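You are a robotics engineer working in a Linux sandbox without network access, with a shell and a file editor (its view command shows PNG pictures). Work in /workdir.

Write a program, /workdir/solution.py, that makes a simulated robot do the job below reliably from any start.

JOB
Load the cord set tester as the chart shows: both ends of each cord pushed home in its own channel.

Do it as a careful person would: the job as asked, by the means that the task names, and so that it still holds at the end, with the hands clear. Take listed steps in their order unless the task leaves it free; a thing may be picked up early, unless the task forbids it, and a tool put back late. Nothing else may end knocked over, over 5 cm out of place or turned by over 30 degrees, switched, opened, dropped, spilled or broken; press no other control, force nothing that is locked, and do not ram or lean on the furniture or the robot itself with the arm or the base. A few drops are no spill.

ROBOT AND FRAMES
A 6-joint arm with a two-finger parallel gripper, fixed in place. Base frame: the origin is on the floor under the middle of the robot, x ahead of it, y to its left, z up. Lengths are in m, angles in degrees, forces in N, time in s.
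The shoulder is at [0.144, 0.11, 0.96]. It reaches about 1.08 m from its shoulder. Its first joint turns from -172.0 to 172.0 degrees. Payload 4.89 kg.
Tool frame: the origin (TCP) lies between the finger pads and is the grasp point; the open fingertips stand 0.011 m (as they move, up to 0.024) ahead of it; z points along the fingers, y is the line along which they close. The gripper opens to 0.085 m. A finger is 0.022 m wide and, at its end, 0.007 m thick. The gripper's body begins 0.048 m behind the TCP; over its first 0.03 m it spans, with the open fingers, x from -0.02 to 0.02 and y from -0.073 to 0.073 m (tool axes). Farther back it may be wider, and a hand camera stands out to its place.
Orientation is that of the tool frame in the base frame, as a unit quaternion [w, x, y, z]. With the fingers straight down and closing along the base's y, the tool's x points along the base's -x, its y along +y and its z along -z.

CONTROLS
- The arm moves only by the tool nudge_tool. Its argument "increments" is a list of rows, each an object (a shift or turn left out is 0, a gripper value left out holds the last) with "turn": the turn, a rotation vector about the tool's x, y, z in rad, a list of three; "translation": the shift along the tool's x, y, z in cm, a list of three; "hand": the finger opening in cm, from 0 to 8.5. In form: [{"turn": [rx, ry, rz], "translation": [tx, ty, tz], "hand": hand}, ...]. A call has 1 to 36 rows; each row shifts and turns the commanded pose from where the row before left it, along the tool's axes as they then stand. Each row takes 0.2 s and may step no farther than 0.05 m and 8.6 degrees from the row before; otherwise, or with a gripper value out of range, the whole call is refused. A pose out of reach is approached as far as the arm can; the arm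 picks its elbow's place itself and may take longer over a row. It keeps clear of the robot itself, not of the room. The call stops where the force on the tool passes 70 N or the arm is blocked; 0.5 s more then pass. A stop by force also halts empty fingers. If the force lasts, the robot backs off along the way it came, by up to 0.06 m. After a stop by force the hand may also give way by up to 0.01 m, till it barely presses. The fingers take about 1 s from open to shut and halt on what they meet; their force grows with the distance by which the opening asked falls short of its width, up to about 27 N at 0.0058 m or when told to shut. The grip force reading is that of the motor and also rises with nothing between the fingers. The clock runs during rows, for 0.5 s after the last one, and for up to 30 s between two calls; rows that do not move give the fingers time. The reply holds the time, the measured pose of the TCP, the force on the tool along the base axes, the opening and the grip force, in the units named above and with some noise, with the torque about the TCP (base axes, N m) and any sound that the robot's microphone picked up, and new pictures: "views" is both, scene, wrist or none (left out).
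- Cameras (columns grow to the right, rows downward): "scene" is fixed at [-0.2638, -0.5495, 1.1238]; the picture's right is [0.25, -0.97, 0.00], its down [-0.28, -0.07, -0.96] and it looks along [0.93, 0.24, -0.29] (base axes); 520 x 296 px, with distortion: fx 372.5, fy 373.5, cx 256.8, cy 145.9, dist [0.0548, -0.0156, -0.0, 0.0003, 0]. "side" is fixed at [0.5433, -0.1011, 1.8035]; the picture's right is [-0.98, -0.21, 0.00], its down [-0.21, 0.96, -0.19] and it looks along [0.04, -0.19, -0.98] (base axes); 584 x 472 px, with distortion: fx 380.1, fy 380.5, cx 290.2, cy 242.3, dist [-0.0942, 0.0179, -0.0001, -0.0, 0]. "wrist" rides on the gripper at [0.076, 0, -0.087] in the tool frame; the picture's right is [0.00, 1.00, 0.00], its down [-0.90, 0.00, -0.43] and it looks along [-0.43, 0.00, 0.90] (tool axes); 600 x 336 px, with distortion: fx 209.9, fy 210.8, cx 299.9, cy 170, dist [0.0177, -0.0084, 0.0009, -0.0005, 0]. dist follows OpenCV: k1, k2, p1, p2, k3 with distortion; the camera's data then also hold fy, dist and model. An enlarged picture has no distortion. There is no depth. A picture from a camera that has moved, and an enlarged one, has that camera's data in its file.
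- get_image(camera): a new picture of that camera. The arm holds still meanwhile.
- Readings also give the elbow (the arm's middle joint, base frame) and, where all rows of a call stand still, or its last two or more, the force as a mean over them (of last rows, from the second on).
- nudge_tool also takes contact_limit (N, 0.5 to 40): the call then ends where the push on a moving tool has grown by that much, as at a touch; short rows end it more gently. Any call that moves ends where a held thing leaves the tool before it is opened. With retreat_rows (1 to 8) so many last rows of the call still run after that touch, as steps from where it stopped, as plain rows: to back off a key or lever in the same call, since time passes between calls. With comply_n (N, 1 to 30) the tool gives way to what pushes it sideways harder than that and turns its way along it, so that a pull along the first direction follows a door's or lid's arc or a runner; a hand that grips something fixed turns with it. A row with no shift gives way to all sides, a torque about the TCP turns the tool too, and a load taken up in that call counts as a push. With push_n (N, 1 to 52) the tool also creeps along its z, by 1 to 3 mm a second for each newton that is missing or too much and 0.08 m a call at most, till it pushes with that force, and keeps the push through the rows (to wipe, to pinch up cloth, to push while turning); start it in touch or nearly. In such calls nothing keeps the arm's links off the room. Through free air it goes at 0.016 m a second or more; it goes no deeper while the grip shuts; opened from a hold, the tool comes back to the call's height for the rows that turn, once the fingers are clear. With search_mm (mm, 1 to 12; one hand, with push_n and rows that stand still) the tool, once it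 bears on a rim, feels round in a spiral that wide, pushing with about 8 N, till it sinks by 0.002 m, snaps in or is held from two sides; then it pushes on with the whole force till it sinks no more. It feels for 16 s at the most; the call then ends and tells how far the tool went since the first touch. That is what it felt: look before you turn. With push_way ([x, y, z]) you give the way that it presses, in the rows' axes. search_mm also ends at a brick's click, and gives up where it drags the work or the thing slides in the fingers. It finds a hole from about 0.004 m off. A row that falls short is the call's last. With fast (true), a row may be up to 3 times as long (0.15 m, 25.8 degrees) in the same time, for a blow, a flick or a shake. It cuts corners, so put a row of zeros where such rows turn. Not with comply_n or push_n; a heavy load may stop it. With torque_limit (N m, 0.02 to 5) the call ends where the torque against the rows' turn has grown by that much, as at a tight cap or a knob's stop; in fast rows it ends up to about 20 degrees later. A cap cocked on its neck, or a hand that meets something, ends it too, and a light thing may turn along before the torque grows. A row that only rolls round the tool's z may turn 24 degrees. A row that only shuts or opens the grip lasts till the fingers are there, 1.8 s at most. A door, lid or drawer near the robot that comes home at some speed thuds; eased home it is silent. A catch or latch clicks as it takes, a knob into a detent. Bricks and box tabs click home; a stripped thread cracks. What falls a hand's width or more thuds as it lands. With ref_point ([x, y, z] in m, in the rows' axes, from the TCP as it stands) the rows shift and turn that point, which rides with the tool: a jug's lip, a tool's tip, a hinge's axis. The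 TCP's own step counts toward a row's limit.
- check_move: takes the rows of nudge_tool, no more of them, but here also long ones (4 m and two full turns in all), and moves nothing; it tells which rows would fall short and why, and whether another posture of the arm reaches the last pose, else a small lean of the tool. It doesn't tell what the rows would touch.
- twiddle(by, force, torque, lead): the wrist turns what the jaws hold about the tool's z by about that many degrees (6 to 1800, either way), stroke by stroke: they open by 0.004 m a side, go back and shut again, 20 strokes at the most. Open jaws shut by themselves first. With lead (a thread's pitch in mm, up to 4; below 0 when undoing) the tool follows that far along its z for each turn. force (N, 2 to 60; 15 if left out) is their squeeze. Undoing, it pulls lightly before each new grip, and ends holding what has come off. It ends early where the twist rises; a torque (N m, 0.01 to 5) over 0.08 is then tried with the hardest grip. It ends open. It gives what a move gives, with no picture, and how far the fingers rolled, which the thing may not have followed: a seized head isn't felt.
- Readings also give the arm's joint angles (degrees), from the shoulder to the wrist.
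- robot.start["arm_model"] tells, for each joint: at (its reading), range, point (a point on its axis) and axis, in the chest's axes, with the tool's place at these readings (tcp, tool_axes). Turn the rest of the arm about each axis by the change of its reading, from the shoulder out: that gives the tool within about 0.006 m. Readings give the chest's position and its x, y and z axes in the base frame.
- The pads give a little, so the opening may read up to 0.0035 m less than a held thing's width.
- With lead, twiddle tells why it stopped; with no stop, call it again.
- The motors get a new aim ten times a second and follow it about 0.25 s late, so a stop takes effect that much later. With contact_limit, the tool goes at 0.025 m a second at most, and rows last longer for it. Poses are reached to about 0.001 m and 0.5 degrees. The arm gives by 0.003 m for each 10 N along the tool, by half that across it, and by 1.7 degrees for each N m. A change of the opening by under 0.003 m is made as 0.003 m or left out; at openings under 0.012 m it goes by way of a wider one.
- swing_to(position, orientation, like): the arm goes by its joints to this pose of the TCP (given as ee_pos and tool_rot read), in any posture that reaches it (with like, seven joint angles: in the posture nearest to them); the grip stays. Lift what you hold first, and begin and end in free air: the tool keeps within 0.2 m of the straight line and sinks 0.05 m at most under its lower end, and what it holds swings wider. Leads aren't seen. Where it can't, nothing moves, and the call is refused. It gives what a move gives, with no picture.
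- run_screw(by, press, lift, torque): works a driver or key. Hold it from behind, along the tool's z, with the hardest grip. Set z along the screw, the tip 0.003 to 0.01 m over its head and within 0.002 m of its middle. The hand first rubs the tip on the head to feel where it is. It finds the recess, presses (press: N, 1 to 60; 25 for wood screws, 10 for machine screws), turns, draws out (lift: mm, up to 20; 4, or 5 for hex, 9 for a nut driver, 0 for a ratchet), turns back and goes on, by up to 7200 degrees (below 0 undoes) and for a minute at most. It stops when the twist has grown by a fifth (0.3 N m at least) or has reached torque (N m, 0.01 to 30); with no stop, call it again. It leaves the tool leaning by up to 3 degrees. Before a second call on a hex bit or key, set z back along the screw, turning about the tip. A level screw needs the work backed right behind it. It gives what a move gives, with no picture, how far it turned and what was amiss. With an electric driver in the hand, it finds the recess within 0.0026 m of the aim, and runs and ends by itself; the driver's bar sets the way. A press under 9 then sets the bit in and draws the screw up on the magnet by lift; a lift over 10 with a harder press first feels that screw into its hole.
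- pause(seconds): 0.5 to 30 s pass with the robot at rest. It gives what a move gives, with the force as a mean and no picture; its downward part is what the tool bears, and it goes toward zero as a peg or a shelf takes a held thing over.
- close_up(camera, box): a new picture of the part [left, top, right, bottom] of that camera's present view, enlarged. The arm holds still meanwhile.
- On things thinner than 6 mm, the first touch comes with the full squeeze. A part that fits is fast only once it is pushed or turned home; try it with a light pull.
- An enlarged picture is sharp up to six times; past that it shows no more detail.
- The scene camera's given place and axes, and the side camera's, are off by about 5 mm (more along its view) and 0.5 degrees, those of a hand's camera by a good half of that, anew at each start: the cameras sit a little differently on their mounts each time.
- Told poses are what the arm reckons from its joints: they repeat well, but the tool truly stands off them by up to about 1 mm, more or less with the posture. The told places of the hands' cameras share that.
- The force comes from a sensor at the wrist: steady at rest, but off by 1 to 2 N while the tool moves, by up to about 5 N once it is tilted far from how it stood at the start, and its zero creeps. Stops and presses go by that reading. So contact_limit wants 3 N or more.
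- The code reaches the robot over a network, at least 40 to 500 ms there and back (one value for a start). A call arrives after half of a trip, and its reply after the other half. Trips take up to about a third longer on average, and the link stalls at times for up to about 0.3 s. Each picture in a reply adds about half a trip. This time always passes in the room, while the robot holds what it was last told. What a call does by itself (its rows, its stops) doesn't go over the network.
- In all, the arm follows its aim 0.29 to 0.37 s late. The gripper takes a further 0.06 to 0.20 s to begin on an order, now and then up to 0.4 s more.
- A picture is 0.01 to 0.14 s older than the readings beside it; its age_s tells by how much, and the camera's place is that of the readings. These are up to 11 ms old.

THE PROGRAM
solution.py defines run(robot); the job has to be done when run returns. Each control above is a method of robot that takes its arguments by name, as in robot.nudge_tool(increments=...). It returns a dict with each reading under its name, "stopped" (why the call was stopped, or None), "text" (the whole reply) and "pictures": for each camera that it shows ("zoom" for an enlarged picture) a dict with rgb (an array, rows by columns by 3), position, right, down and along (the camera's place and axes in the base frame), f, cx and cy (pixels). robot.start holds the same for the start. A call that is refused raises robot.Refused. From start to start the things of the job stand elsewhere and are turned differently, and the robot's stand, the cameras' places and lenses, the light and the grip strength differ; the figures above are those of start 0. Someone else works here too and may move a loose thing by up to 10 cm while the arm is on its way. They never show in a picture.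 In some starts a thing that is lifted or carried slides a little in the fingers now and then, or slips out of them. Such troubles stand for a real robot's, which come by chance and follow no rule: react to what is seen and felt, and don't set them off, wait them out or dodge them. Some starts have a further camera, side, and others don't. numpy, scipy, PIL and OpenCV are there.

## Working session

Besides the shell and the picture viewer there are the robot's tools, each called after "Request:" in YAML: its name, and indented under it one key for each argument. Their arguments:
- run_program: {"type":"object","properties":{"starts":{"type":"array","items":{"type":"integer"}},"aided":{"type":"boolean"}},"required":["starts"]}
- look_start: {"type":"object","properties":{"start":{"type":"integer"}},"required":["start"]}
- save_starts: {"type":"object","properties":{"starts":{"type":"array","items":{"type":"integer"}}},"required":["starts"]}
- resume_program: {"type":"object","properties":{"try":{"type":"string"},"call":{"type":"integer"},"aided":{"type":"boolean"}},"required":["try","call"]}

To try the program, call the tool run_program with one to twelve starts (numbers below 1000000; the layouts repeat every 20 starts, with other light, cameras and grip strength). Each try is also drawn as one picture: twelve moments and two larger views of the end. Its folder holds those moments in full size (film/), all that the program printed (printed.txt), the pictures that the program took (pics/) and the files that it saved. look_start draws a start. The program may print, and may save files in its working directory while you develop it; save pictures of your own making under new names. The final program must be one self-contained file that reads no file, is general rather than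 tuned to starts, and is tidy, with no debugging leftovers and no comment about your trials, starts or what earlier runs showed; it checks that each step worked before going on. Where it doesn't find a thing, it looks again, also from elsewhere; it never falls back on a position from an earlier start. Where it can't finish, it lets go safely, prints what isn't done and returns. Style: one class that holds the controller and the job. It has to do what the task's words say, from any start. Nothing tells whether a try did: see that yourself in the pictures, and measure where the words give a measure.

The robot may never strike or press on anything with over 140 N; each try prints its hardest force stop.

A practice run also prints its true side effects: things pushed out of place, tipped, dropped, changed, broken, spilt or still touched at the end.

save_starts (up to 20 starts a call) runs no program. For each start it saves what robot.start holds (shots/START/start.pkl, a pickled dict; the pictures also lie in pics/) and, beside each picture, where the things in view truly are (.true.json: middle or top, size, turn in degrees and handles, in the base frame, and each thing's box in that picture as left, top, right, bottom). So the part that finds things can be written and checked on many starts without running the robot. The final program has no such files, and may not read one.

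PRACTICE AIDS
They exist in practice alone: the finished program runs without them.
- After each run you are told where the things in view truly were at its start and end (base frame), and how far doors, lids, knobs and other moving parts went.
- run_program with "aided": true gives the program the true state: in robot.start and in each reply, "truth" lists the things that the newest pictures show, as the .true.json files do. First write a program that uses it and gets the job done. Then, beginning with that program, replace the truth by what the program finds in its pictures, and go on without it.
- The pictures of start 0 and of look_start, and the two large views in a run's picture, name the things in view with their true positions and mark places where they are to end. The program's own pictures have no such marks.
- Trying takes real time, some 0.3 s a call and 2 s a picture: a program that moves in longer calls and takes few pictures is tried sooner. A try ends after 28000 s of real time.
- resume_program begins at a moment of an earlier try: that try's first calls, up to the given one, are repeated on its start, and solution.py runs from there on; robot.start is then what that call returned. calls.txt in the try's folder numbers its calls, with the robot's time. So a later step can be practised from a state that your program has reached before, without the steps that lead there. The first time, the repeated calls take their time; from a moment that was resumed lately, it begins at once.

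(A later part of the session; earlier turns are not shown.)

```bash
cd /workdir; cat src/a_head.py; cat src/b_vision.py
```

```text
"""Load the cord set tester: both ends of every cord pushed home in the channel the chart names.

Once the tester is found, all geometry is in its frame: the origin is on the table under the middle
of its face, x runs to the right along the face, y into the tester and z up.
"""
import itertools
from types import SimpleNamespace

import cv2
import numpy as np
from scipy import ndimage
from scipy.optimize import least_squares
from scipy.sparse import coo_matrix
from scipy.sparse.csgraph import dijkstra
from scipy.spatial import cKDTree
from scipy.spatial.transform import Rotation

RIGHT, AHEAD, UP = np.eye(3)
TABLE_HEIGHT = 0.74
CELL = 0.001  # of the maps of the table

# The tester.
TESTER_HALF, TESTER_DEPTH, TESTER_TOP = 0.3275, 0.12, 0.075
LANES = 0.125 * np.arange(-2, 3)
SOCKET_HEIGHT = 0.04
SEATED_GAP = 0.001  # the most that an end which is home may seem to stand out
SOCKET_OFFSET = {"plug": -0.028, "connector": 0.028}
SOCKET_MARKS = {  # dark rectangles: middle across, middle up, width, height
    "plug": [(-0.00635, 0.0, 0.0027, 0.0075), (0.00635, 0.0, 0.0027, 0.0075)],
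    "connector": [(0.0, -0.0004, 0.0172, 0.0100)],
}

# The cords.
CORD_LENGTH, CORD_RADIUS = 0.345, 0.0023
END_SIZE = {"plug": np.array([0.024, 0.03, 0.018]), "connector": np.array([0.021, 0.03, 0.016])}
END_PINS = {  # middle across, size
    "plug": [(x, (0.0015, 0.0145, 0.00635)) for x in (-0.00635, 0.00635)],
    "connector": [(0.0, (0.016, 0.0135, 0.008))],
}
LOOP_REACH = 0.2  # how far from the tester the loop of a plugged cord may stand
PARKED_SPAN = 0.117  # least distance between the middles of two cords laid side by side
SHADES = {  # colour, with the least and most light on it
    "white": ((243, 243, 242), 0.62, 1.2),
    "orange": ((250, 138, 56), 0.5, 1.2),
    "black": ((52, 54, 56), 0.2, 1.6),
    "red": ((215, 61, 58), 0.45, 1.25),
    "yellow": ((230, 196, 51), 0.5, 1.25),
    "table": ((85, 134, 180), 0.5, 1.35),
    "floor": ((102, 165, 133), 0.5, 1.4),
    "sheen": ((165, 215, 185), 0.8, 1.25),
    "grey": ((125, 128, 132), 0.85, 1.05),
}
COLOURS = list(SHADES)[:5]
VIVID = ("orange", "red", "yellow")
TABLE = list(SHADES).index("table")

# The hand.
CLEAR_ROWS = 195  # rows of the wrist picture that the open fingers leave free
WIDE_OPEN = 0.085
TRAVEL_HEIGHT = 0.13
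LOOP_OPENING, LOOP_GRIP_HEIGHT = 0.024, 0.025
HANG, CARRY_HEIGHT = 0.229, 0.31  # how far a cord hangs below the tool, and the tool's height then
LONG_HANG = 0.41  # how far a cord hangs below the tool when it is held by an end
TOUCH_DOWN = 0.06  # how far from the tester a hanging cord's ends are set on the table
END_OPENING, END_GRIP_HEIGHT, END_LEAN = 0.038, 0.0268, np.radians(12)
END_ASKEW = np.radians(70)  # the most that an end may point away from the tester to be taken by its sides
STAND_OFF = 0.029  # from home to where a held end is checked before it goes in


def rotation(vector):
    return Rotation.from_rotvec(vector).as_matrix()


def direction(heading):
    """Level unit vector; heading 0 faces the tester and grows to the left."""
    return np.array([-np.sin(heading), np.cos(heading), 0.0])


def heading_of(vector):
    return np.arctan2(-vector[0], vector[1])


def wrap(angle):
    return (angle + np.pi) % (2 * np.pi) - np.pi


def tool_axes(heading, lean=0.0, roll=0.0):
    """Fingers down, camera facing `heading`, tips leaning forward and rolled about that heading."""
    upright = np.column_stack([-AHEAD, -RIGHT, -UP])
    return rotation(heading * UP) @ rotation(roll * AHEAD) @ rotation(lean * RIGHT) @ upright


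def clears_tester(pos, heading):
    """Whether half open fingers can come down to the table at that place."""
    half = 0.045 * np.abs(direction(heading + np.pi / 2)) + 0.013 * np.abs(direction(heading))
    return pos[1] + half[1] < -0.002 or abs(pos[0]) - half[0] > TESTER_HALF + 0.03


def project(view, points):
    local = (np.asarray(points) - view.pos) @ view.axes
    return local[..., :2] / np.maximum(local[..., 2:], 1e-3) * view.focal + view.centre


def back_project(view, pixels, height):
    """The points at that height which the pixels show."""
    flat = (np.asarray(pixels, float) - view.centre) / view.focal
    rays = np.concatenate([flat, np.ones_like(flat[..., :1])], -1) @ view.axes.T
    return view.pos + rays * (height - view.pos[2]) / rays[..., 2:]


def sample(image, pixels):
    """Image values at a two-dimensional array of pixels; NaN outside the picture."""
    pixels = np.clip(pixels, -9, 9999).astype(np.float32)
    return cv2.remap(image, pixels[..., 0], pixels[..., 1], cv2.INTER_LINEAR,
                     borderMode=cv2.BORDER_CONSTANT, borderValue=(np.nan,) * 4)


def level_grid(xs, ys, height):
    x, y = np.meshgrid(xs, ys)
    return np.stack([x, y, np.full_like(x, height)], -1)


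def shifted_camera(view, error):
    """The view with its camera moved by error[:3] and turned by error[3:], in its own axes."""
    return SimpleNamespace(**{**vars(view), "pos": view.pos + view.axes @ error[:3],
                              "axes": view.axes @ rotation(error[3:])})


def socket_outline(lane, kind):
    """Points on the rims of a socket's dark marks, with each rim's direction and outward normal."""
    middle = np.array([lane + SOCKET_OFFSET[kind], 0, SOCKET_HEIGHT])
    rim = []
    for x, z, width, height in SOCKET_MARKS[kind]:
        centre = middle + [x, 0, z]
        for side, t in itertools.product((-1, 1), np.linspace(-0.32, 0.32, 6)):
            rim.append((centre + [side * width / 2, 0, t * height], UP, side * RIGHT))
            rim.append((centre + [t * width, 0, side * height / 2], RIGHT, side * UP))
    return np.array(rim).transpose(1, 0, 2)


def find_edges(view, pixels, normals, reach, dark_inside):
    """Where an outline lies in the view, within `reach` pixels: its pixels, a mask of the clear ones, a score."""
    image = cv2.GaussianBlur(view.image, (0, 0), 0.9)

    def contrast(places, width):
        step = np.nan_to_num(sample(image, places + width * normals) - sample(image, places - width * normals))
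        return np.maximum(step.mean(-1), 0) if dark_inside else np.linalg.norm(step, axis=-1) / 3 ** 0.5

    span = np.arange(-reach, reach + 1)
    shifts = np.stack(np.meshgrid(span, span), -1).reshape(-1, 1, 2)
    scores = np.sqrt(contrast(pixels + shifts, 1.5)).mean(1)
    pixels = pixels + shifts[scores.argmax()]
    steps = np.arange(-3.5, 3.6, 0.25)
    slopes = contrast(pixels + steps[:, None, None] * normals, 0.5).T
    near = np.abs(steps - steps[slopes.argmax(1)][:, None]) < 2
    weights = np.maximum(slopes - 0.6 * slopes.max(1, keepdims=True), 0) * near + 1e-12
    offsets = weights @ steps / weights.sum(1)
    return pixels + offsets[:, None] * normals, (slopes.max(1) > 2.5) & (np.abs(offsets) < 3), scores.max()


def find_marks(view, outline, reach):
    """Where a socket's outline lies in the view: pixels, normals and a mask of the clear ones."""
    points, along, outward = outline
    pixels = project(view, points)
    normals = (project(view, points + 1e-4 * along) - pixels)[:, ::-1] * [1, -1]
    normals *= np.sign(np.sum(normals * (project(view, points + 1e-4 * outward) - pixels), 1))[:, None]
    normals /= np.linalg.norm(normals, axis=1, keepdims=True)
    pixels, clear, _ = find_edges(view, pixels, normals, reach, True)
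    return pixels, normals, clear


def level_shift(view, point, expected, found, normals, clear):
    """The level shift of a thing at `point` that takes its outline from where expected to where found, or None."""
    if clear.mean() < 0.55:
        return None
    gaps = np.sum((found - expected) * normals, 1)[clear]
    start = np.linalg.lstsq(normals[clear], gaps, rcond=None)[0]
    shift = least_squares(lambda x: normals[clear] @ x - gaps, start, loss="soft_l1", f_scale=0.7).x
    return back_project(view, project(view, point) + shift, point[2]) - point


def fit_sights(sights):
    """Error of the tester's place (shift, turn) and of the camera's mount from (view, outline) pairs, or None."""
    spread = np.array([1, 1, 0.0005, 1] + [0.003] * 3 + [0.005] * 3 + [0.00025] * 3 * len(sights))
    error = np.zeros(len(spread))

    def corrected(view, x, k):
        view = shifted_camera(view, x[4:10])
        back = rotation(-x[3] * UP)
        view.pos, view.axes = back @ (view.pos - x[:3] - x[10 + 3 * k:13 + 3 * k]), back @ view.axes
        return view

    def misfit(x):
        errors = [np.sum((project(corrected(view, x, k), outline[0]) - pixels) * normals, 1) * clear / 0.7
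                  for k, ((view, outline), (pixels, normals, clear)) in enumerate(zip(sights, marks))]
        return np.concatenate([*errors, x / spread])

    for _ in range(2):
        marks = [find_marks(corrected(view, error, k), outline, 70) for k, (view, outline) in enumerate(sights)]
        marks = [(pixels, normals, clear * (clear.mean() > 0.75)) for pixels, normals, clear in marks]
        fit = least_squares(misfit, error, loss="soft_l1", f_scale=2, x_scale=0.001)
        error = fit.x
    if sum(clear.any() for _, _, clear in marks) < 5 or np.percentile(np.abs(fit.fun), 80) > 2.5:
        return None
    return error[:10]


def match_tester(view, around, facing):
    """Best fit of the tester's top (a light strip with five dark plates): score, origin, heading."""
    cell = 0.004
    x, y = np.meshgrid(np.arange(-0.324, 0.325, cell), np.arange(0, 0.113, cell))
    off_lane = np.abs(x[..., None] - LANES).min(-1)
    template = 1 - 0.75 * ((off_lane < 0.0555) & (y > 0.006) & (y < 0.05))
    template += 0.3 * ((off_lane < 0.012) & (y > 0.01) & (y < 0.046))
    template = cv2.GaussianBlur(template.astype(np.float32), (0, 0), 0.7)
    grid = level_grid(np.arange(-0.75, 0.75, cell), np.arange(-0.4, 0.5, cell), TESTER_TOP)
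    red = np.ascontiguousarray(view.image[:CLEAR_ROWS, :, 0])

    def attempt(heading):
        turned = grid @ rotation(heading * UP).T + [around[0], around[1], 0]
        top = np.nan_to_num(sample(red, project(view, turned)), nan=float(np.median(red)))
        top += np.indices(top.shape).sum(0) % 2  # keeps blank areas from matching anything
        _, score, _, (col, row) = cv2.minMaxLoc(cv2.matchTemplate(top, template, cv2.TM_CCOEFF_NORMED))
        return score, turned[row, col + template.shape[1] // 2] * [1, 1, 0], heading

    best = max((attempt(facing + a) for a in np.radians(np.arange(-70, 71, 2))), key=lambda fit: fit[0])
    return max((attempt(best[2] + a) for a in np.radians(np.arange(-1.5, 1.6, 0.25))), key=lambda fit: fit[0])


def palette(gain):
    """Pairs of a shade's index and a way that it may look: dimmer or brighter, paler, or cut off by glare."""
    for label, (name, (colour, darkest, lightest)) in enumerate(SHADES.items()):
        for pale in (0, 0.15, 0.3) if name in VIVID else [0]:
            tint = (1 - pale) * np.array(colour) + pale * np.dot(colour, [0.299, 0.587, 0.114])
            for level in np.linspace(darkest, lightest, 24):
                yield label, np.minimum(level * tint, 255 / gain) if label <= TABLE else level * tint


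def label_colours(image):
    """For each pixel the index in SHADES of the nearest shade, once the table's blue is made true."""
    image = np.nan_to_num(image)
    blue = (image[..., 2] > 1.4 * image[..., 0]) & (image[..., 2] > image[..., 1]) & (image[..., 2] > 60)
    gain = np.maximum(np.median(image[blue], 0), 1) / SHADES["table"][0] if blue.sum() > 200 else np.ones(3)
    labels, looks = map(np.array, zip(*palette(gain)))
    codes, places = np.unique((image.astype(int) // 4 @ [4096, 64, 1]).ravel(), return_inverse=True)
    colours = 4 * np.column_stack(np.unravel_index(codes, (64, 64, 64))) + 1.5
    return labels[cKDTree(looks).query(colours / gain)[1]][places].reshape(image.shape[:2])


def shadow_of(view, solids, corner, shape):
    """The cells that convex solids hide from the view, in a level grid that begins at `corner`."""
    shadow = np.zeros(shape, np.uint8)
    for points in solids:
        cells = (back_project(view, project(view, points), corner[2]) - corner)[:, :2] / CELL
        cv2.fillConvexPoly(shadow, cv2.convexHull(np.round(16 * cells).astype(np.int32)), 1, shift=4)
    return shadow


def table_map(view, table):
    """The view's colour labels on a level grid at the height of a lying cord; -1 where it doesn't show the table."""
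    low, high = np.sort(back_project(view, np.array([[0, 0], view.image.shape[1::-1]]), 0), 0)
    grid = level_grid(np.arange(low[0], high[0], CELL), np.arange(low[1], min(high[1], 0.2), CELL), CORD_RADIUS)
    image = sample(view.image, project(view, grid))
    tester = np.array(list(itertools.product((-TESTER_HALF, TESTER_HALF), (0, TESTER_DEPTH), (0, TESTER_TOP))))
    hidden = np.isnan(image[..., 0]) | (shadow_of(view, [tester], grid[0, 0], grid.shape[:2]) > 0)
    return SimpleNamespace(view=view, table=table, grid=grid, labels=np.where(hidden, -1, label_colours(image)))


def mask_of(seen, colour):
    return (seen.labels == COLOURS.index(colour)).astype(np.uint8)


def table_edges(maps):
    """Where the blue table ends to the left, to the right and in front."""
    across = np.concatenate([seen.grid[0, (seen.labels == TABLE).mean(0) > 0.3, 0] for seen in maps])
    front = np.median([seen.grid[(seen.labels == TABLE).mean(1) > 0.3, 0, 1].min() for seen in maps])
    return SimpleNamespace(left=across.min(), right=across.max(), front=front)


def disk(radius):
    return cv2.getStructuringElement(cv2.MORPH_ELLIPSE, (2 * round(radius) + 1,) * 2)


def end_solids(kind):
    """Corners of an end's convex parts (body, boot, then pins), about its body's middle; it points along y."""
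    size = END_SIZE[kind]
    signs = np.array(list(itertools.product((-1, 1), repeat=3)))
    arc = np.linspace(0, np.pi / 2, 5)
    octant = np.array([[np.cos(a) * np.cos(b), np.sin(a) * np.cos(b), np.sin(b)] for a in arc for b in arc])
    body = ((size / 2 - 0.0032 + 0.0032 * octant) * signs[:, None]).reshape(-1, 3)
    boot = np.array([[radius * np.cos(a), y - size[1] / 2, radius * np.sin(a)]
                     for y, radius in ((0, 0.0052), (-0.012, 0.0034)) for a in np.arange(16) * np.pi / 8])
    pins = [signs * np.array(pin) / 2 + [x, (size[1] + pin[1]) / 2, 0] for x, pin in END_PINS[kind]]
    return [body, boot, *pins]


def end_outline(view, kind, middle, heading, pitch, with_pins):
    """Points on an end's silhouette in the view, about its middle, and their outward normals in the picture."""
    solids = [solid @ (rotation(heading * UP) @ rotation(pitch * RIGHT)).T for solid in end_solids(kind)]
    flat = [project(view, middle + solid).astype(np.float32) for solid in solids]
    rings = [cv2.convexHull(pixels, returnPoints=False)[:, 0] for pixels in flat]
    points, normals = [], []
    for k in range(len(solids) if with_pins else 2):
        ring = np.append(rings[k], rings[k][0])
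        sides = np.diff(flat[k][ring], axis=0)
        run = np.append(0, np.cumsum(np.linalg.norm(sides, axis=1)))
        for at in np.linspace(0, run[-1], (100, 30, 70, 70)[k], endpoint=False):
< truncated lines 308-328 >
...west = (np.vstack(end_solids(kind)) @ rotation(pitch * RIGHT).T)[:, 2].min()
        centre = middle + shift - (lowest + END_SIZE[kind][2] / 2) * UP
        points, normals = end_outline(view, kind, centre, heading, pitch, True)
        pixels = project(view, centre + points)
        found, clear, score = find_edges(view, pixels, normals, reach, False)
        more = level_shift(view, centre, pixels, found, normals, clear)
        return (0, pitch, shift, None) if more is None else (score, pitch, shift + more, centre + more)

    def best_of(shift, pitches, reach):
        return max((attempt(shift, pitch, reach) for pitch in pitches), key=lambda fit: fit[0])

    _, pitch, shift, _ = best_of(np.zeros(3), np.radians(np.arange(-18, 16, 3)), 32)
    _, pitch, shift, centre = best_of(shift, pitch + np.radians(np.arange(-2, 2.1, 0.5)), 5)
    return None if centre is None else (centre, pitch)


def crossed_by_cord(view, colour, kind, middle, heading):
    """Whether a cord of another colour runs over the top of an end."""
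    half = END_SIZE[kind] / 2
    top = level_grid(np.linspace(-1, 1, 15) * (half[0] - 0.002), np.linspace(-1, 1, 9) * (half[1] - 0.004), half[2])
    others = [k for k, other in enumerate(COLOURS) if other != colour]
    foreign = np.isin(label_colours(view.image), others).astype(np.float32)
    return np.nan_to_num(sample(foreign, project(view, middle + top @ rotation(heading * UP).T))).min(0).max() > 0.5


def socket_shift(view, lane, kind):
    """How far a socket lies from where it is reckoned to be; None if it isn't seen."""
    outline = socket_outline(lane, kind)
    return level_shift(view, outline[0].mean(0), project(view, outline[0]), *find_marks(view, outline, 20))


def end_shadow(seen, kind, middle, heading, corner, shape):
    """The cells that an end's coloured parts cover, in a patch of the map that begins at `corner`."""
    solids = [middle + solid @ rotation(heading * UP).T for solid in end_solids(kind)[:2 if kind == "plug" else 3]]
    return shadow_of(seen.view, solids, corner, shape)


def thick_spots(seen, mask):
    """Cells at the middle of those thick parts of the mask that lie on the table and are as large as an end or two."""
    thick = cv2.morphologyEx(mask, cv2.MORPH_OPEN, disk(0.005 / CELL))
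    _, _, stats, middles = cv2.connectedComponentsWithStats(thick)
    areas = stats[:, cv2.CC_STAT_AREA] * CELL ** 2
    spots = [(round(middles[k, 1]), round(middles[k, 0])) for k in np.argsort(-areas) if 0.0002 < areas[k] < 0.003]
    return [spot for spot in spots if seen.table.left < seen.grid[spot][0] < seen.table.right
            and seen.grid[spot][1] > seen.table.front - 0.008][:4]


def find_end(seen, mask, kind):
    """The end of that kind which fits the mask best, lying flat on the table; it is struck from the mask."""
    half = round(0.042 / CELL)

    def attempt(spot, heading, with_cord=False):
        window = tuple(slice(max(k - 2 * half, 0), k + 2 * half) for k in spot)
        places = seen.grid[window]
        around = np.array([*seen.grid[spot][:2], END_SIZE[kind][2] / 2])
        corner = seen.grid[spot] - np.array([half, half, 0]) * CELL
        shadow = end_shadow(seen, kind, around, heading, corner, (2 * half + 1,) * 2)
        kernel = 2.0 * shadow - cv2.dilate(shadow, disk(0.004 / CELL))
        if with_cord:  # the cord that leaves the boot tells the back from the front
            cv2.circle(kernel, [round(k) for k in half - 0.034 * direction(heading)[:2] / CELL], 6, 1, -1)
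        scores = cv2.filter2D(np.float32(mask[window]), -1, kernel / shadow.sum(), borderType=cv2.BORDER_CONSTANT)
        best = scores > scores.max() - 0.01
        best &= np.linalg.norm(places - places.reshape(-1, 3)[scores.argmax()], axis=2) < 0.004
        return SimpleNamespace(kind=kind, spot=spot, score=scores.max(), heading=wrap(heading),
                               middle=np.array([*places[best].mean(0)[:2], around[2]]))

    fits = [attempt(spot, a, True) for spot in thick_spots(seen, mask) for a in np.radians(np.arange(-180, 180, 12))]
    if not fits:
        return None
    end = max(fits, key=lambda fit: fit.score)
    fits = [attempt(end.spot, end.heading + a) for a in np.radians(np.arange(-12, 13, 2))]
    end = max(fits, key=lambda fit: fit.score)
    if end.score < 0.5:
        return None
    mask[cv2.dilate(end_shadow(seen, kind, end.middle, end.heading, seen.grid[0, 0], mask.shape), disk(1)) > 0] = 0
    return end


def find_ends(seen, mask, kinds):
    """By kind, the ends that together fit the mask best; one that isn't found is left out."""
    def in_turn(order):
        rest = mask.copy()
        return {kind: end for kind in order if (end := find_end(seen, rest, kind))}

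    return max(map(in_turn, itertools.permutations(kinds)), key=lambda ends: sum(end.score for end in ends.values()))


def cheapest_ways(cost, start):
    """Dijkstra over a grid of costs from one cell: total cost and predecessor of each cell."""
    index = np.arange(cost.size).reshape(cost.shape)
    pairs = [(index[:, 1:], index[:, :-1], 1), (index[1:], index[:-1], 1),
             (index[1:, 1:], index[:-1, :-1], 2 ** 0.5), (index[1:, :-1], index[:-1, 1:], 2 ** 0.5)]
    first, second = (np.concatenate([pair[k].ravel() for pair in pairs]) for k in (0, 1))
    length = np.concatenate([np.full(pair[0].size, pair[2]) for pair in pairs])
    weight = length * (cost.ravel()[first] + cost.ravel()[second]) / 2
    graph = coo_matrix((weight, (first, second)), (cost.size, cost.size))
    return dijkstra(graph, directed=False, indices=start, return_predecessors=True)


def trace_cord(seen, colour):
    """A loose cord: its ends, its course from plug to connector, and the colour label that shows along that."""
    own = mask_of(seen, colour)
    ends = find_ends(seen, own, END_SIZE)
    if len(ends) < len(END_SIZE):
        return None
    if colour not in VIVID:  # the rim of a vivid cord can pass for black or white
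        own[cv2.dilate(sum(mask_of(seen, other) for other in VIVID), disk(2)) > 0] = 0
    cords = sum(mask_of(seen, other) for other in COLOURS)
    cost = np.where(cv2.dilate(cords, disk(2)), 8.0, 40.0)
    cost = np.where(own, 2 - cv2.GaussianBlur(own.astype(np.float32), (0, 0), 1.5), cost)
    points = seen.grid.reshape(-1, 3)
    boots = [np.linalg.norm(points - (ends[kind].middle - 0.027 * direction(ends[kind].heading)), axis=1).argmin()
             for kind in ("plug", "connector")]
    totals, previous = cheapest_ways(cost, boots)

    def way(side, cell):
        cells = [cell]
        while cells[-1] != boots[side]:
            cells.append(previous[side, cells[-1]])
        return cells

    def course_of(cells):
        course = ndimage.gaussian_filter1d(points[cells], 4, axis=0, mode="nearest")
        return course, np.append(0, np.cumsum(np.linalg.norm(np.diff(course, axis=0), axis=1)))

    cells = way(1, boots[0])
    if course_of(cells)[1][-1] < 0.8 * CORD_LENGTH:  # a short cut: go by way of its farthest point
        pieces = ndimage.label(cv2.dilate(own, disk(2)))[0].ravel()
        joined = np.isin(pieces, pieces[cells]) & (own.ravel() > 0) & (totals.min(0) * CELL < CORD_LENGTH)
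        far = np.where(joined, totals.min(0), 0).argmax()
        cells = way(0, far)[::-1] + way(1, far)
    course, run = course_of(cells)
    if np.mean(cords.ravel()[cells]) < 0.93 or not 0.75 < run[-1] / CORD_LENGTH < 1.2:
        return None
    return SimpleNamespace(colour=colour, ends=ends, course=course, run=run, shown=seen.labels.ravel()[cells])


def covered_points(lower, upper):
    """The points of a cord's course at which another cord lies on it."""
    points = lower.course[lower.shown == COLOURS.index(upper.colour)]
    points = points[cKDTree(cord_points(upper)[:, :2]).query(points[:, :2])[0] < 0.008]
    return points if len(points) > 1 else points[:0]


def lies_under(cord, other):
    """Whether the other cord covers this one; of two that cover each other, the place nearest the loops counts."""
    loops = np.mean([each.course[len(each.course) // 2] for each in (cord, other)], 0)
    under, over = (np.linalg.norm(covered_points(*pair) - loops, axis=1).min(initial=np.inf)
                   for pair in ((cord, other), (other, cord)))
    return under < over


def unwinding(cord, other):
    """For a cord that runs in under another's loop and out over its leg: the end to lift back in, else None.

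    With the end come the place between the other's legs where it belongs, and its heading there.
    """
    over = covered_points(other, cord)
    if not (len(over) and lies_under(cord, other)):
        return None
    crossing = cord.run[np.linalg.norm(cord.course - over.mean(0), axis=1).argmin()]
    end = cord.ends["plug" if crossing < cord.run[-1] / 2 else "connector"]
    first, second = (each.middle for each in other.ends.values())
    mouth, across = (first + second) / 2, second - first
    heading = heading_of(mouth - other.course[len(other.course) // 2])
    outside = abs((end.middle - mouth) @ across) > across @ across / 2
    if not outside or np.linalg.norm(across) < 0.05 or max(abs(heading), abs(end.heading)) > END_ASKEW:
        return None
    return end, mouth - 0.045 * direction(heading), heading


def read_chart(view):
    """The colours of the drawn cords from the chart's first column to its last, or None."""
    top = int(np.clip(project(view, [0, TESTER_DEPTH, TESTER_TOP])[1], 0, view.image.shape[0] / 2)) + 4
    labels, grey = label_colours(view.image)[top:], view.image[top:].mean(2)
    places = {}
    for k, colour in enumerate(COLOURS):
        if colour != "white":
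            drawn = cv2.morphologyEx((labels == k).astype(np.float32), cv2.MORPH_OPEN, disk(4))
            weight = cv2.GaussianBlur(drawn, (0, 0), 13)
            if weight.max() < 0.15:
                return None
            places[colour] = np.array(np.unravel_index(weight.argmax(), weight.shape))[::-1]
    order = sorted(places, key=lambda colour: -places[colour][0])  # the wrist camera sees the chart upside down
    steps = np.diff([places[colour] for colour in order], axis=0)
    pitch = np.sort(steps, 0)[1]
    columns = np.maximum(np.round(steps[:, 0] / min(pitch[0], -1)), 1)
    if columns.sum() > 4 or np.abs(steps - columns[:, None] * pitch).max() > 0.25 * -pitch[0]:
        return None
    if columns.sum() == 4:
        order.insert(columns.argmax() + 1, "white")
        return order
    lines = cv2.blur(cv2.morphologyEx(grey, cv2.MORPH_BLACKHAT, disk(3)), (int(-0.7 * pitch[0]),) * 2)
    before, after = np.nan_to_num(sample(lines, np.array([[places[order[0]] - pitch, places[order[-1]] + pitch]]))[0])
    if max(before, after) < 1.5 * min(before, after):
        return None
    return ["white", *order] if before > after else [*order, "white"]


def cord_points(cord):
    """Points all over a loose cord, with the corners of its ends."""
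    corners = [end.middle + np.vstack(end_solids(kind))[::4] @ rotation(end.heading * UP).T
               for kind, end in cord.ends.items()]
    return np.vstack([cord.course, *corners])


def loop_hold(cord, others, leeway):
    """Where to grip a cord, within `leeway` of its middle and clear of the others, and its way to the connector."""
    off_middle = np.abs(cord.run - cord.run[-1] / 2)
    crowd = cKDTree(np.vstack([np.full((1, 3), 9.0), *map(cord_points, others)])[:, :2])
    room = np.minimum(crowd.query(cord.course[:, :2])[0], 0.024)
    k = np.argmax(np.where(off_middle < leeway, room - 0.01 * off_middle / leeway, -1))
    along = cord.course[k + 6] - cord.course[k - 6]
    return cord.course[k], along / np.linalg.norm(along)


def cord_nearby(view, colour, point, along):
    """The point on the cord abreast of `point`, if the cord still runs there in that direction; else None."""
    across = np.cross(along, UP)
    offsets = np.arange(-0.02, 0.0201, 0.0005)
    grid = point + offsets[:, None, None] * across + np.arange(-0.007, 0.0071, 0.0005)[:, None] * along
    own = (label_colours(view.image) == COLOURS.index(colour)).astype(np.float32)
    cover = np.nan_to_num(sample(own, project(view, grid))).mean(1)
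    ridge = np.convolve(cover, np.array([-1] * 5 + [0] * 3 + [2] * 7 + [0] * 3 + [-1] * 5) / 14, "valid")
    return point + offsets[11 + ridge.argmax()] * across if ridge.max() > 0.35 else None


def swing_path(low, high, count):
    """Points from beyond `low` to `high` on a flattened quarter circle, as a cord's middle goes round its ends."""
    parts = (1 - np.cos(np.pi * np.arange(1, count + 1) / count)) / 2
    level = (1 - np.cos(np.pi / 2 * parts) + parts) / 2
    up = (np.sin(np.pi / 2 * parts) + parts) / 2
    return low + (high - low) * np.column_stack([level, level, up])


def taken_span(cord):
    """The stretch along the tester in which no other cord can be laid down because of this one."""
    points = cord_points(cord)
    room = np.interp(points[:, 1], [-0.31, -0.25, -0.19, -0.15], [0.0, 0.048, 0.048, 0.062])
    return (points[:, 0] - room).min(), (points[:, 0] + room).max()


def plan_moves(spans, under, goals, places, parked, detours, slack):
    """Moves (colour, place) that bring each loose cord to its lane with at most so many detours, or None.

    `places` are those at which a cord may be parked, and `slack` is how far cords may crowd each other.
    A cord in `parked` isn't parked again before some cord has been laid in its lane.
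    """
    def free(place, colour, margin):
        return all(not low + slack - margin < place < high - slack + margin
                   for other, (low, high) in spans.items() if other != colour)

    def without(colour):
        return {other: over - {colour} for other, over in under.items() if other != colour}

    if not spans:
        return []
    uppermost = [colour for colour in spans if not under.get(colour)]
    for colour in uppermost:
        if free(goals[colour], colour, 0.01):
            left = [place for place in places if abs(place - goals[colour]) > PARKED_SPAN - 0.01 - slack]
            others = {other: span for other, span in spans.items() if other != colour}
            rest = plan_moves(others, without(colour), goals, left, set(), detours, slack)
            return None if rest is None else [(colour, goals[colour]), *rest]
    for colour in [colour for colour in uppermost if detours and colour not in parked]:
        open_places = np.array([place for place in places if free(place, colour, 0)])
        for stretch in np.split(open_places, 1 + np.flatnonzero(np.diff(open_places) > 0.015)):
            for place in dict.fromkeys(stretch[[len(stretch) // 2, 0, -1]] if len(stretch) else []):
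                moved = {**spans, colour: (place - PARKED_SPAN, place + PARKED_SPAN)}
                rest = plan_moves(moved, without(colour), goals, places, parked | {colour}, detours - 1, slack)
                if rest is not None:
                    return [(colour, place), *rest]
    return None
```

```bash
cd /workdir; sed -n 1,380p src/c_class.py
```

```text
class CordLoader:
    """Holds the arm's controller and the job."""

    def __init__(self, robot):
        self.robot = robot
        self.reply = robot.start
        self.origin = np.array([0, 0, TABLE_HEIGHT])
        self.turn = 0.0
        self.camera_error = np.zeros(6)
        self.adopt_pose()
        start = self.view_of(robot.start["pictures"]["wrist"], "wrist")
        self.table = None
        self.lanes = {}
        self.seated = {colour: set() for colour in COLOURS}
        self.parked = set()  # cords set aside since one was last laid in its lane
        self.lays = dict.fromkeys(COLOURS, 0)  # how often each was laid in its lane
        self.fumbles = dict.fromkeys(COLOURS, 0)  # how often in a row each could not be carried
        self.unwinds = dict.fromkeys(COLOURS, 0)  # how often each was to be unwound from another
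        self.stretched = None  # the cord that the last step stretched out
        self.grip = None  # a held end's middle in the tool's axes
        self.level_lean = END_LEAN  # the tool's lean at which that end is level
        self.mount = (self.aim_axes.T @ (start.pos - self.aim_pos), self.aim_axes.T @ start.axes)

    # ---- readings

    def tool_pose(self):
        w, x, y, z = self.reply["tool_rot"]
        to_work = rotation(-self.turn * UP)
        return to_work @ (self.reply["ee_pos"] - self.origin), to_work @ Rotation.from_quat([x, y, z, w]).as_matrix()

    def adopt_pose(self):
        """Take the pose that the tool has for the commanded one."""
        self.aim_pos, self.aim_axes = self.tool_pose()
        heading, roll, lean = Rotation.from_matrix(self.aim_axes @ tool_axes(0).T).as_euler("ZYX")
        arm = self.arm_posture(self.aim_pos, (heading, lean, roll))[1]
        self.angles = np.array([arm + wrap(heading - arm), lean, roll])

    def move_frame(self, origin, heading):
        """Put the working frame at a place given in the present one."""
        back = rotation(-heading * UP)
        self.origin = self.origin + rotation(self.turn * UP) @ origin
        self.turn += heading
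        self.aim_pos, self.aim_axes = back @ (self.aim_pos - origin), back @ self.aim_axes
        self.angles = self.angles - [heading, 0, 0]

    # ---- pictures

    def view_of(self, picture, camera):
        focal = np.array([picture["f"], picture.get("fy", picture["f"])])
        centre = np.array([picture["cx"], picture["cy"]])
        image = picture["rgb"]
        if "dist" in picture:
            lens = np.array([[focal[0], 0, centre[0]], [0, focal[1], centre[1]], [0, 0, 1]])
            maps = cv2.initUndistortRectifyMap(lens, np.asarray(picture["dist"], float), None, lens,
                                               image.shape[1::-1], cv2.CV_32FC1)
            image = cv2.remap(image, *maps, cv2.INTER_CUBIC, borderMode=cv2.BORDER_REPLICATE)
        to_work = rotation(-self.turn * UP)
        axes = Rotation.from_matrix(np.column_stack([picture["right"], picture["down"], picture["along"]]))
        view = SimpleNamespace(image=image.astype(np.float32), focal=focal, centre=centre,
                               pos=to_work @ (picture["position"] - self.origin), axes=to_work @ axes.as_matrix())
        return shifted_camera(view, self.camera_error) if camera == "wrist" else view

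    def look(self):
        return self.view_of(self.robot.get_image(camera="wrist")["pictures"]["wrist"], "wrist")

    def look_close(self, point, width, lowest_row=None):
        """An enlarged wrist picture, `width` plain pixels wide, centred on a point if it can be."""
        plain = self.robot.start["pictures"]["wrist"]
        rows, columns = plain["rgb"].shape[:2]
        pos, axes = self.tool_pose()
        camera = SimpleNamespace(pos=pos + axes @ self.mount[0], axes=axes @ self.mount[1],
                                 focal=plain["f"], centre=np.array([plain["cx"], plain["cy"]]))
        half = np.array([width, width * rows / columns]) / 2
        middle = project(shifted_camera(camera, self.camera_error), point)
        middle = np.clip(middle, half, [columns, lowest_row or rows] - half)
        box = [int(round(v)) for v in (*(middle - half), *(middle + half))]
        return self.view_of(self.robot.close_up(camera="wrist", box=box)["pictures"]["zoom"], "wrist")

    # ---- motion

    def arm_posture(self, pos, angles):
        """For a tool pose: how much reach the arm has to spare, and the heading in which it points."""
        model = self.robot.start["arm_model"]
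        joint, axis = np.array(model["point"]), np.array(model["axis"])
        upper, fore = np.linalg.norm(joint[3] - joint[1]), np.linalg.norm(np.cross(joint[4] - joint[3], axis[3]))
        aside, wrist = (joint[6] - joint[0]) @ axis[1], abs((joint[6] - joint[5]) @ axis[5])
        hand = np.linalg.norm(joint[6] - model["tcp"]) + abs((joint[6] - joint[5]) @ axis[6])
        base = rotation(-self.turn * UP) @ (self.robot.start["chest position"] + joint[0] - self.origin)
        fingers = tool_axes(*angles)[:, 2]
        to_wrist = pos - hand * fingers - base
        heading = heading_of(to_wrist) - np.arcsin(min(1, aside / np.hypot(*to_wrist[:2])))
        left = direction(heading + np.pi / 2)
        link = np.cross(fingers, left)
        stretch = np.linalg.norm(to_wrist - wrist * link / np.linalg.norm(link) - aside * left)
        return upper + fore - stretch, heading

    def reaches(self, pos, angles):
        return self.arm_posture(np.asarray(pos), angles)[0] > 0.012

    def rows_through(self, poses, hand=None):
        """One row for each pose (position, angles), continuing from the commanded pose."""
        rows = []
        for pos, angles in poses:
            shift = np.round(100 * self.aim_axes.T @ (pos - self.aim_pos), 2)
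            spin = np.round(Rotation.from_matrix(self.aim_axes.T @ tool_axes(*angles)).as_rotvec(), 3)
            self.aim_pos = self.aim_pos + self.aim_axes @ shift / 100
            self.aim_axes = self.aim_axes @ rotation(spin)
            self.angles = np.array(angles)
            rows.append({"translation": shift.tolist(), "turn": spin.tolist()})
            if hand is not None:
                rows[-1]["hand"] = round(100 * hand, 2)
        return rows

    def follow(self, poses, hand=None, pressing=False, **options):
        """Run through the poses. False if the arm was stopped on the way or fell well short."""
        for first in range(0, len(poses), 36):
            self.reply = self.robot.nudge_tool(increments=self.rows_through(poses[first:first + 36], hand), **options)
            pos, axes = self.tool_pose()
            shift, spin = pos - self.aim_pos, Rotation.from_matrix(self.aim_axes.T @ axes).as_rotvec()
            if self.reply["stopped"] or np.linalg.norm(shift) > 0.02 or np.linalg.norm(spin) > np.radians(10):
                self.adopt_pose()
                return False
        if pressing:
            return True
        if np.linalg.norm(shift) > 0.003 or np.linalg.norm(spin) > np.radians(3):
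            self.adopt_pose()
        else:
            self.aim_pos, self.aim_axes = self.aim_pos + shift / 4, self.aim_axes @ rotation(spin / 4)
        return True

    def line(self, start, end, step=0.04, eased=False):
        """Poses on the straight way between two poses, at most `step` apart."""
        (pos0, angles0), (pos1, angles1) = start, end
        shift, spin = np.subtract(pos1, pos0), np.subtract(angles1, angles0)
        count = max(np.linalg.norm(shift) / step, np.abs(spin).sum() / np.radians(7.5), 0.5)
        count = int(np.ceil(count * (1.6 if eased else 1)))
        parts = np.arange(1, count + 1) / count
        if eased:
            parts = (1 - np.cos(np.pi * parts)) / 2
        return [(pos0 + t * shift, angles0 + t * spin) for t in parts]

    def go(self, pos, angles=None, step=0.04, eased=False, **options):
        target = (pos, self.angles if angles is None else angles)
        return self.follow(self.line((self.aim_pos, self.angles), target, step, eased), **options)

    def set_hand(self, opening):
        self.reply = self.robot.nudge_tool(increments=[{"hand": round(100 * opening, 2)}])
        return self.reply["opening"]

    def travel(self, pos, angles, hand=None):
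        """Go to a pose by way of a height that clears the tester and the cords."""
        here = (self.aim_pos, self.angles)
        stops = [(np.array([*p[:2], max(p[2], TRAVEL_HEIGHT)]), a) for p, a in (here, (pos, angles))]
        if here[0][2] < TRAVEL_HEIGHT - 0.01:
            self.go(*stops[0])
        poses = self.line((self.aim_pos, self.angles), stops[1])
        if pos[2] < TRAVEL_HEIGHT:
            poses += self.line(stops[1], (pos, angles), 0.025)
        if not self.follow(poses, hand):
            raise RuntimeError(f"the arm did not get to its place: {self.reply['stopped'] or 'out of reach'}")

    def within_reach(self, pos, angles):
        """The pose, drawn in toward the robot as far as its reach demands."""
        pos = np.array(pos, float)
        for _ in range(40):
            if self.reaches(pos, angles):
                break
            pos -= 0.01 * direction(self.arm_posture(pos, angles)[1])
        return pos, np.array(angles)

    def travel_near(self, pos, angles, hand=None):
        self.travel(*self.within_reach(pos, angles), hand)

    # ---- the tester

    def blue_table(self):
        """The middle of the blue table as the scene camera shows it, or else the place below the hand."""
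        view = self.view_of(self.robot.start["pictures"]["scene"], "scene")
        grid = level_grid(np.arange(-1.3, 1.3, 0.01), np.arange(-1.3, 1.3, 0.01), 0.0)
        colour = np.nan_to_num(sample(view.image, project(view, grid)))
        blue = (colour[..., 2] > 1.45 * colour[..., 0]) & (colour[..., 2] > colour[..., 1])
        blue &= np.linalg.norm(grid, axis=2) < 1.2
        return grid[blue].mean(0) if blue.sum() > 300 else self.aim_pos * [1, 1, 0]

    def find_tester(self):
        """Look for the tester on the blue table and then to either side of it, and make its frame the working one."""
        for swing in np.radians([0, 20, -20, 45, -45]):
            self.move_frame(rotation(-self.turn * UP) @ (TABLE_HEIGHT * UP - self.origin), -self.turn)
            target = rotation(swing * UP) @ self.blue_table()
            facing = self.angles[0] + wrap(heading_of(target) - self.angles[0])
            for _ in range(3):
                self.travel_near(target - 0.10 * direction(facing) + 0.38 * UP, (facing, np.radians(25), 0), WIDE_OPEN)
                score, target, facing = match_tester(self.look(), target, facing)
                if score > 0.75:
                    self.move_frame(target, facing)
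                    if self.calibrate():
                        return
                    target, facing = np.zeros(3), 0.0
                if score < 0.45:
                    break
        raise RuntimeError("the tester was not found")

    def calibrate(self):
        """Fit the tester's exact place and the wrist camera's mounting error to views of the sockets."""
        sights = []
        for lane, heading, lean, height in ((2, 0, 25, 0.36), (0, 35, 25, 0.13), (1, -35, 30, 0.13), (2, 0, 8, 0.13),
                                            (2, 0, 38, 0.13), (3, 35, 30, 0.13), (4, -35, 25, 0.13), (3, 0, 15, 0.3)):
            socket = np.array([LANES[lane], 0, SOCKET_HEIGHT])
            angles = np.radians([heading, lean, 0])
            self.travel_near([*(socket - (0.03 + height / 4) * direction(angles[0]))[:2], height], angles)
            outline = np.concatenate([socket_outline(LANES[lane], kind) for kind in SOCKET_MARKS], 1)
            sights.append((self.look_close(socket, 140 if height < 0.2 else 100), outline))
        error = fit_sights(sights)
        if error is not None:
            self.move_frame(error[:3], error[3])
            self.camera_error = self.camera_error + error[4:]
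        return error is not None

    def consult_chart(self):
        """The lane of each cord, as the chart behind the tester shows."""
        for across, back, height, lean in ((0, 0.12, 0.28, 62), (0, 0.16, 0.33, 55), (0.12, 0.12, 0.3, 60),
                                           (-0.12, 0.12, 0.3, 60), (0, 0.08, 0.34, 52)):
            self.travel_near([across, -back, height], np.radians([0, lean, 0]))
            order = read_chart(self.look_close([across, 0.25, 0.16], 340, CLEAR_ROWS))
            if order:
                return dict(zip(order, LANES))
        raise RuntimeError("the chart could not be read")

    # ---- the cords on the table

    def look_down(self, across, back=0.21, height=0.39, lean=0):
        """A map of the table from above a place in front of the tester."""
        self.travel_near([across, -back, height], np.radians([0, lean, 0]), WIDE_OPEN)
        return table_map(self.look_close([self.aim_pos[0], -back, 0], 348, CLEAR_ROWS), self.table)

    def look_along_table(self):
        return [self.look_down(across) for across in np.copysign(0.28, self.aim_pos[0]) * np.array([1, 0, -1])]

    def ends_in_sight(self, maps, colour):
        """Pairs of a map and a place on the table where it seems to show an end, the most squarely seen first."""
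        spots = [(seen, seen.grid[spot]) for seen in maps for spot in thick_spots(seen, mask_of(seen, colour))]
        return sorted(spots, key=lambda pair: abs(pair[1][0] - pair[0].view.pos[0]))

    def survey(self, colours):
        """By colour: the loose cords that can be followed from end to end, and a place where each shows an end."""
        maps = self.look_along_table()
        if not all(self.ends_in_sight(maps, colour) for colour in colours):
            maps += [self.look_down(across, back, 0.42) for across, back in ((0.4, 0.05), (0, 0.12), (-0.4, 0.05))]
        cords, places = {}, {}
        for colour in colours:
            spots = self.ends_in_sight(maps, colour)
            if not spots:
                continue
            places[colour] = spots[0][1]
            taken = {id(seen): seen for seen, _ in spots}.values()
            fresh = (self.look_down(np.clip(places[colour][0] + aside, -0.45, 0.5), back, 0.42)
                     for aside, back in ((0, 0.27), (0.1, 0.1), (-0.1, 0.33)))
            cord = next(filter(None, (trace_cord(seen, colour) for seen in itertools.chain(taken, fresh))), None)
            if cord:
                cords[colour] = cord
        return cords, places

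    def next_move(self, cords):
        """Which cord to carry next and where along the tester to lay it down."""
        spans = {colour: taken_span(cord) for colour, cord in cords.items()}
        under = {colour: {other for other in cords if lies_under(cord, cords[other])} for colour, cord in cords.items()}
        places = [place for place in np.arange(self.table.left + 0.125, self.table.right - 0.075, 0.005)
                  if all(abs(place - lane) > PARKED_SPAN - 0.01 for lane in self.filled_lanes())
                  and self.reaches([place, -TOUCH_DOWN, CARRY_HEIGHT], (np.pi / 2, 0, 0))]
        for slack, order in ((0, under), (0.01, under), (0.02, under), (0, {}), (0.02, {}), (0.05, under), (1, {})):
            for detours in range(4):
                moves = plan_moves(spans, order, self.lanes, places, self.parked, detours, slack)
                if moves:
                    return moves[0]

    # ---- carrying a cord by the middle of its loop

    def lower_onto(self, pos, angles, opening, parting=False):
        """Bring the open fingers down round something; False, with the hand raised, if they can't get there.

        Parting fingers come down nearly shut and open just over the thing, which keeps higher cords out of them.
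        """
        if not clears_tester(pos, angles[0]):
            return False
        self.travel(np.array([*pos[:2], TESTER_TOP + 0.025]), angles, 0.004 if parting else opening)
        if parting:
            self.go(pos + 0.021 * UP, step=0.007, contact_limit=5)
            self.set_hand(opening)
        if self.go(pos, step=0.007, contact_limit=8) or self.aim_pos[2] < pos[2] + 0.002:
            return True
        self.rise()
        return False

    def rise(self):
        self.go(np.array([*self.aim_pos[:2], max(self.aim_pos[2] + 0.05, TRAVEL_HEIGHT)]), step=0.025)

    def take_loop(self, cord, others):
        """Grip a cord near its middle. Gives the heading that puts the plug on the left, or None."""
        point, along = loop_hold(cord, others, 0.055 if self.fumbles[cord.colour] else 0.03)
        arm = self.arm_posture(point, (0, 0, 0))[1]
        heading, final = arm + wrap(heading_of(-along) - arm), np.pi / 2
        if abs(heading - arm) > np.radians(140):
            heading, final = arm + wrap(heading_of(along) - arm), -np.pi / 2
        angles = np.array([heading, 0, 0])
        self.travel(np.array([*point[:2], TRAVEL_HEIGHT]), angles, LOOP_OPENING)
        point = cord_nearby(self.look_close(point, 170, CLEAR_ROWS - 10), cord.colour, point, along)
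        if point is None:
            return None
        sag = 0.012 if point[1] < self.table.front - 0.025 else 0.0
        if not self.lower_onto(np.array([*point[:2], LOOP_GRIP_HEIGHT - sag]), angles, LOOP_OPENING):
            return None
        if 0.0015 < self.set_hand(0) < 0.0068:
            return final
        self.let_go(LOOP_OPENING)
        return None

    def let_go(self, opening):
        self.set_hand(opening)
        self.rise()

    def set_down(self):
        """Lower whatever the hand still holds to the table."""
        if self.lanes and self.reply["grasp_force"] > 10 and self.reply["opening"] > 0.0015:
            self.go(np.array([self.aim_pos[0], -0.2, 0.045]), [self.angles[0], 0, 0], step=0.01, contact_limit=20)

    def carry(self, cord, place, others):
        """Hang a cord from its middle and lay it down at `place` with its ends toward the tester."""
        final = self.take_loop(cord, others)
        if final is None:
            return False
        start, angles = self.aim_pos.copy(), self.angles
        foot = np.mean([end.middle + 0.02 * direction(end.heading) for end in cord.ends.values()], 0)
        top = np.array([foot[0], min(foot[1], -TOUCH_DOWN), start[2] + HANG - 0.02])
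        lift = [(pos, angles) for pos in swing_path(start, top, 14)]
        high = (np.array([*top[:2], CARRY_HEIGHT]), angles)
        over = (np.array([place, -0.13, CARRY_HEIGHT]), np.array([final, 0, 0]))
        touch = np.array([place, -TOUCH_DOWN, HANG + 0.006])
        down = [(pos, over[1]) for pos in swing_path(np.array([place, -TOUCH_DOWN - 0.205, 0.028]), touch, 14)[-2::-1]]
        down.append((np.array([place, -TOUCH_DOWN - 0.205, 0.028]), over[1]))
        care = {"contact_limit": 12} if start[1] > -LOOP_REACH else {}
        held = (self.follow(lift + self.line(lift[-1], high, 0.025) + self.line(high, over, 0.03, eased=True), **care)
                and self.follow(self.line(over, (touch, over[1]), 0.02, eased=True))
                and self.follow(down))
        if not held:
            self.set_down()
        self.let_go(LOOP_OPENING)
        return held

    def stretch_out(self, colour, place):
        """Lift a muddled cord by an end that lies near `place`, and lay it out flat along the tester."""
        seen = self.look_down(place[0], -place[1], 0.19, 5)
        ends = find_ends(seen, mask_of(seen, colour), END_SIZE).values()
        for opening, end in itertools.product((0.044, 0.032, 0.075), sorted(ends, key=lambda end: end.middle[1])):
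            angles = np.array([wrap(2 * end.heading) / 2, 0, 0])
            together = [other.middle for other in ends if np.linalg.norm(other.middle - end.middle) < opening - 0.025]
            if self.lower_onto(np.array([*np.mean(together, 0)[:2], 0.028]), angles, opening):
                if 0.012 < self.set_hand(0) < 0.052:
                    break
                self.let_go(opening)
        else:
            return
        to_left = sum((other.middle - end.middle) @ direction(end.heading + np.pi / 2) for other in ends)
        way = np.copysign(1, to_left) * RIGHT  # the cord's own bend then bows it away from the tester
        reversed_by = end.heading - angles[0]
        level = np.array([wrap(heading_of(way) - reversed_by), 0, 0])
        raised = level + [0, np.radians(40) * np.cos(reversed_by), 0]
        if 0.027 < self.reply["opening"] < 0.041:  # both ends are held on edge, and so is the loop: tip it over
            level[2] = -np.copysign(np.radians(55), level[0])
        touches = [np.array([x, -0.195, LONG_HANG]) - 0.15 * way for x in np.arange(-0.15, 0.2, 0.02)]
        touch = min(touches, key=lambda pos: (not self.reaches(pos + 0.06 * UP, raised),
                                              abs((pos + 0.15 * way - place)[0])))
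        release = touch + 0.32 * way + (0.047 - LONG_HANG) * UP
        stops = [(self.aim_pos, angles), self.within_reach(self.aim_pos + 0.27 * UP, [angles[0], *raised[1:]]),
                 self.within_reach(touch + 0.06 * UP, raised), self.within_reach(touch, raised)]
        lift = [pose for pair in zip(stops, stops[1:]) for pose in self.line(*pair, 0.025, eased=True)]
        down = zip([*swing_path(release, touch, 20)[-2::-1], release], np.linspace(raised, level, 20))
        if not (self.follow(lift, contact_limit=12) and self.follow(list(down))):
            self.set_down()
```

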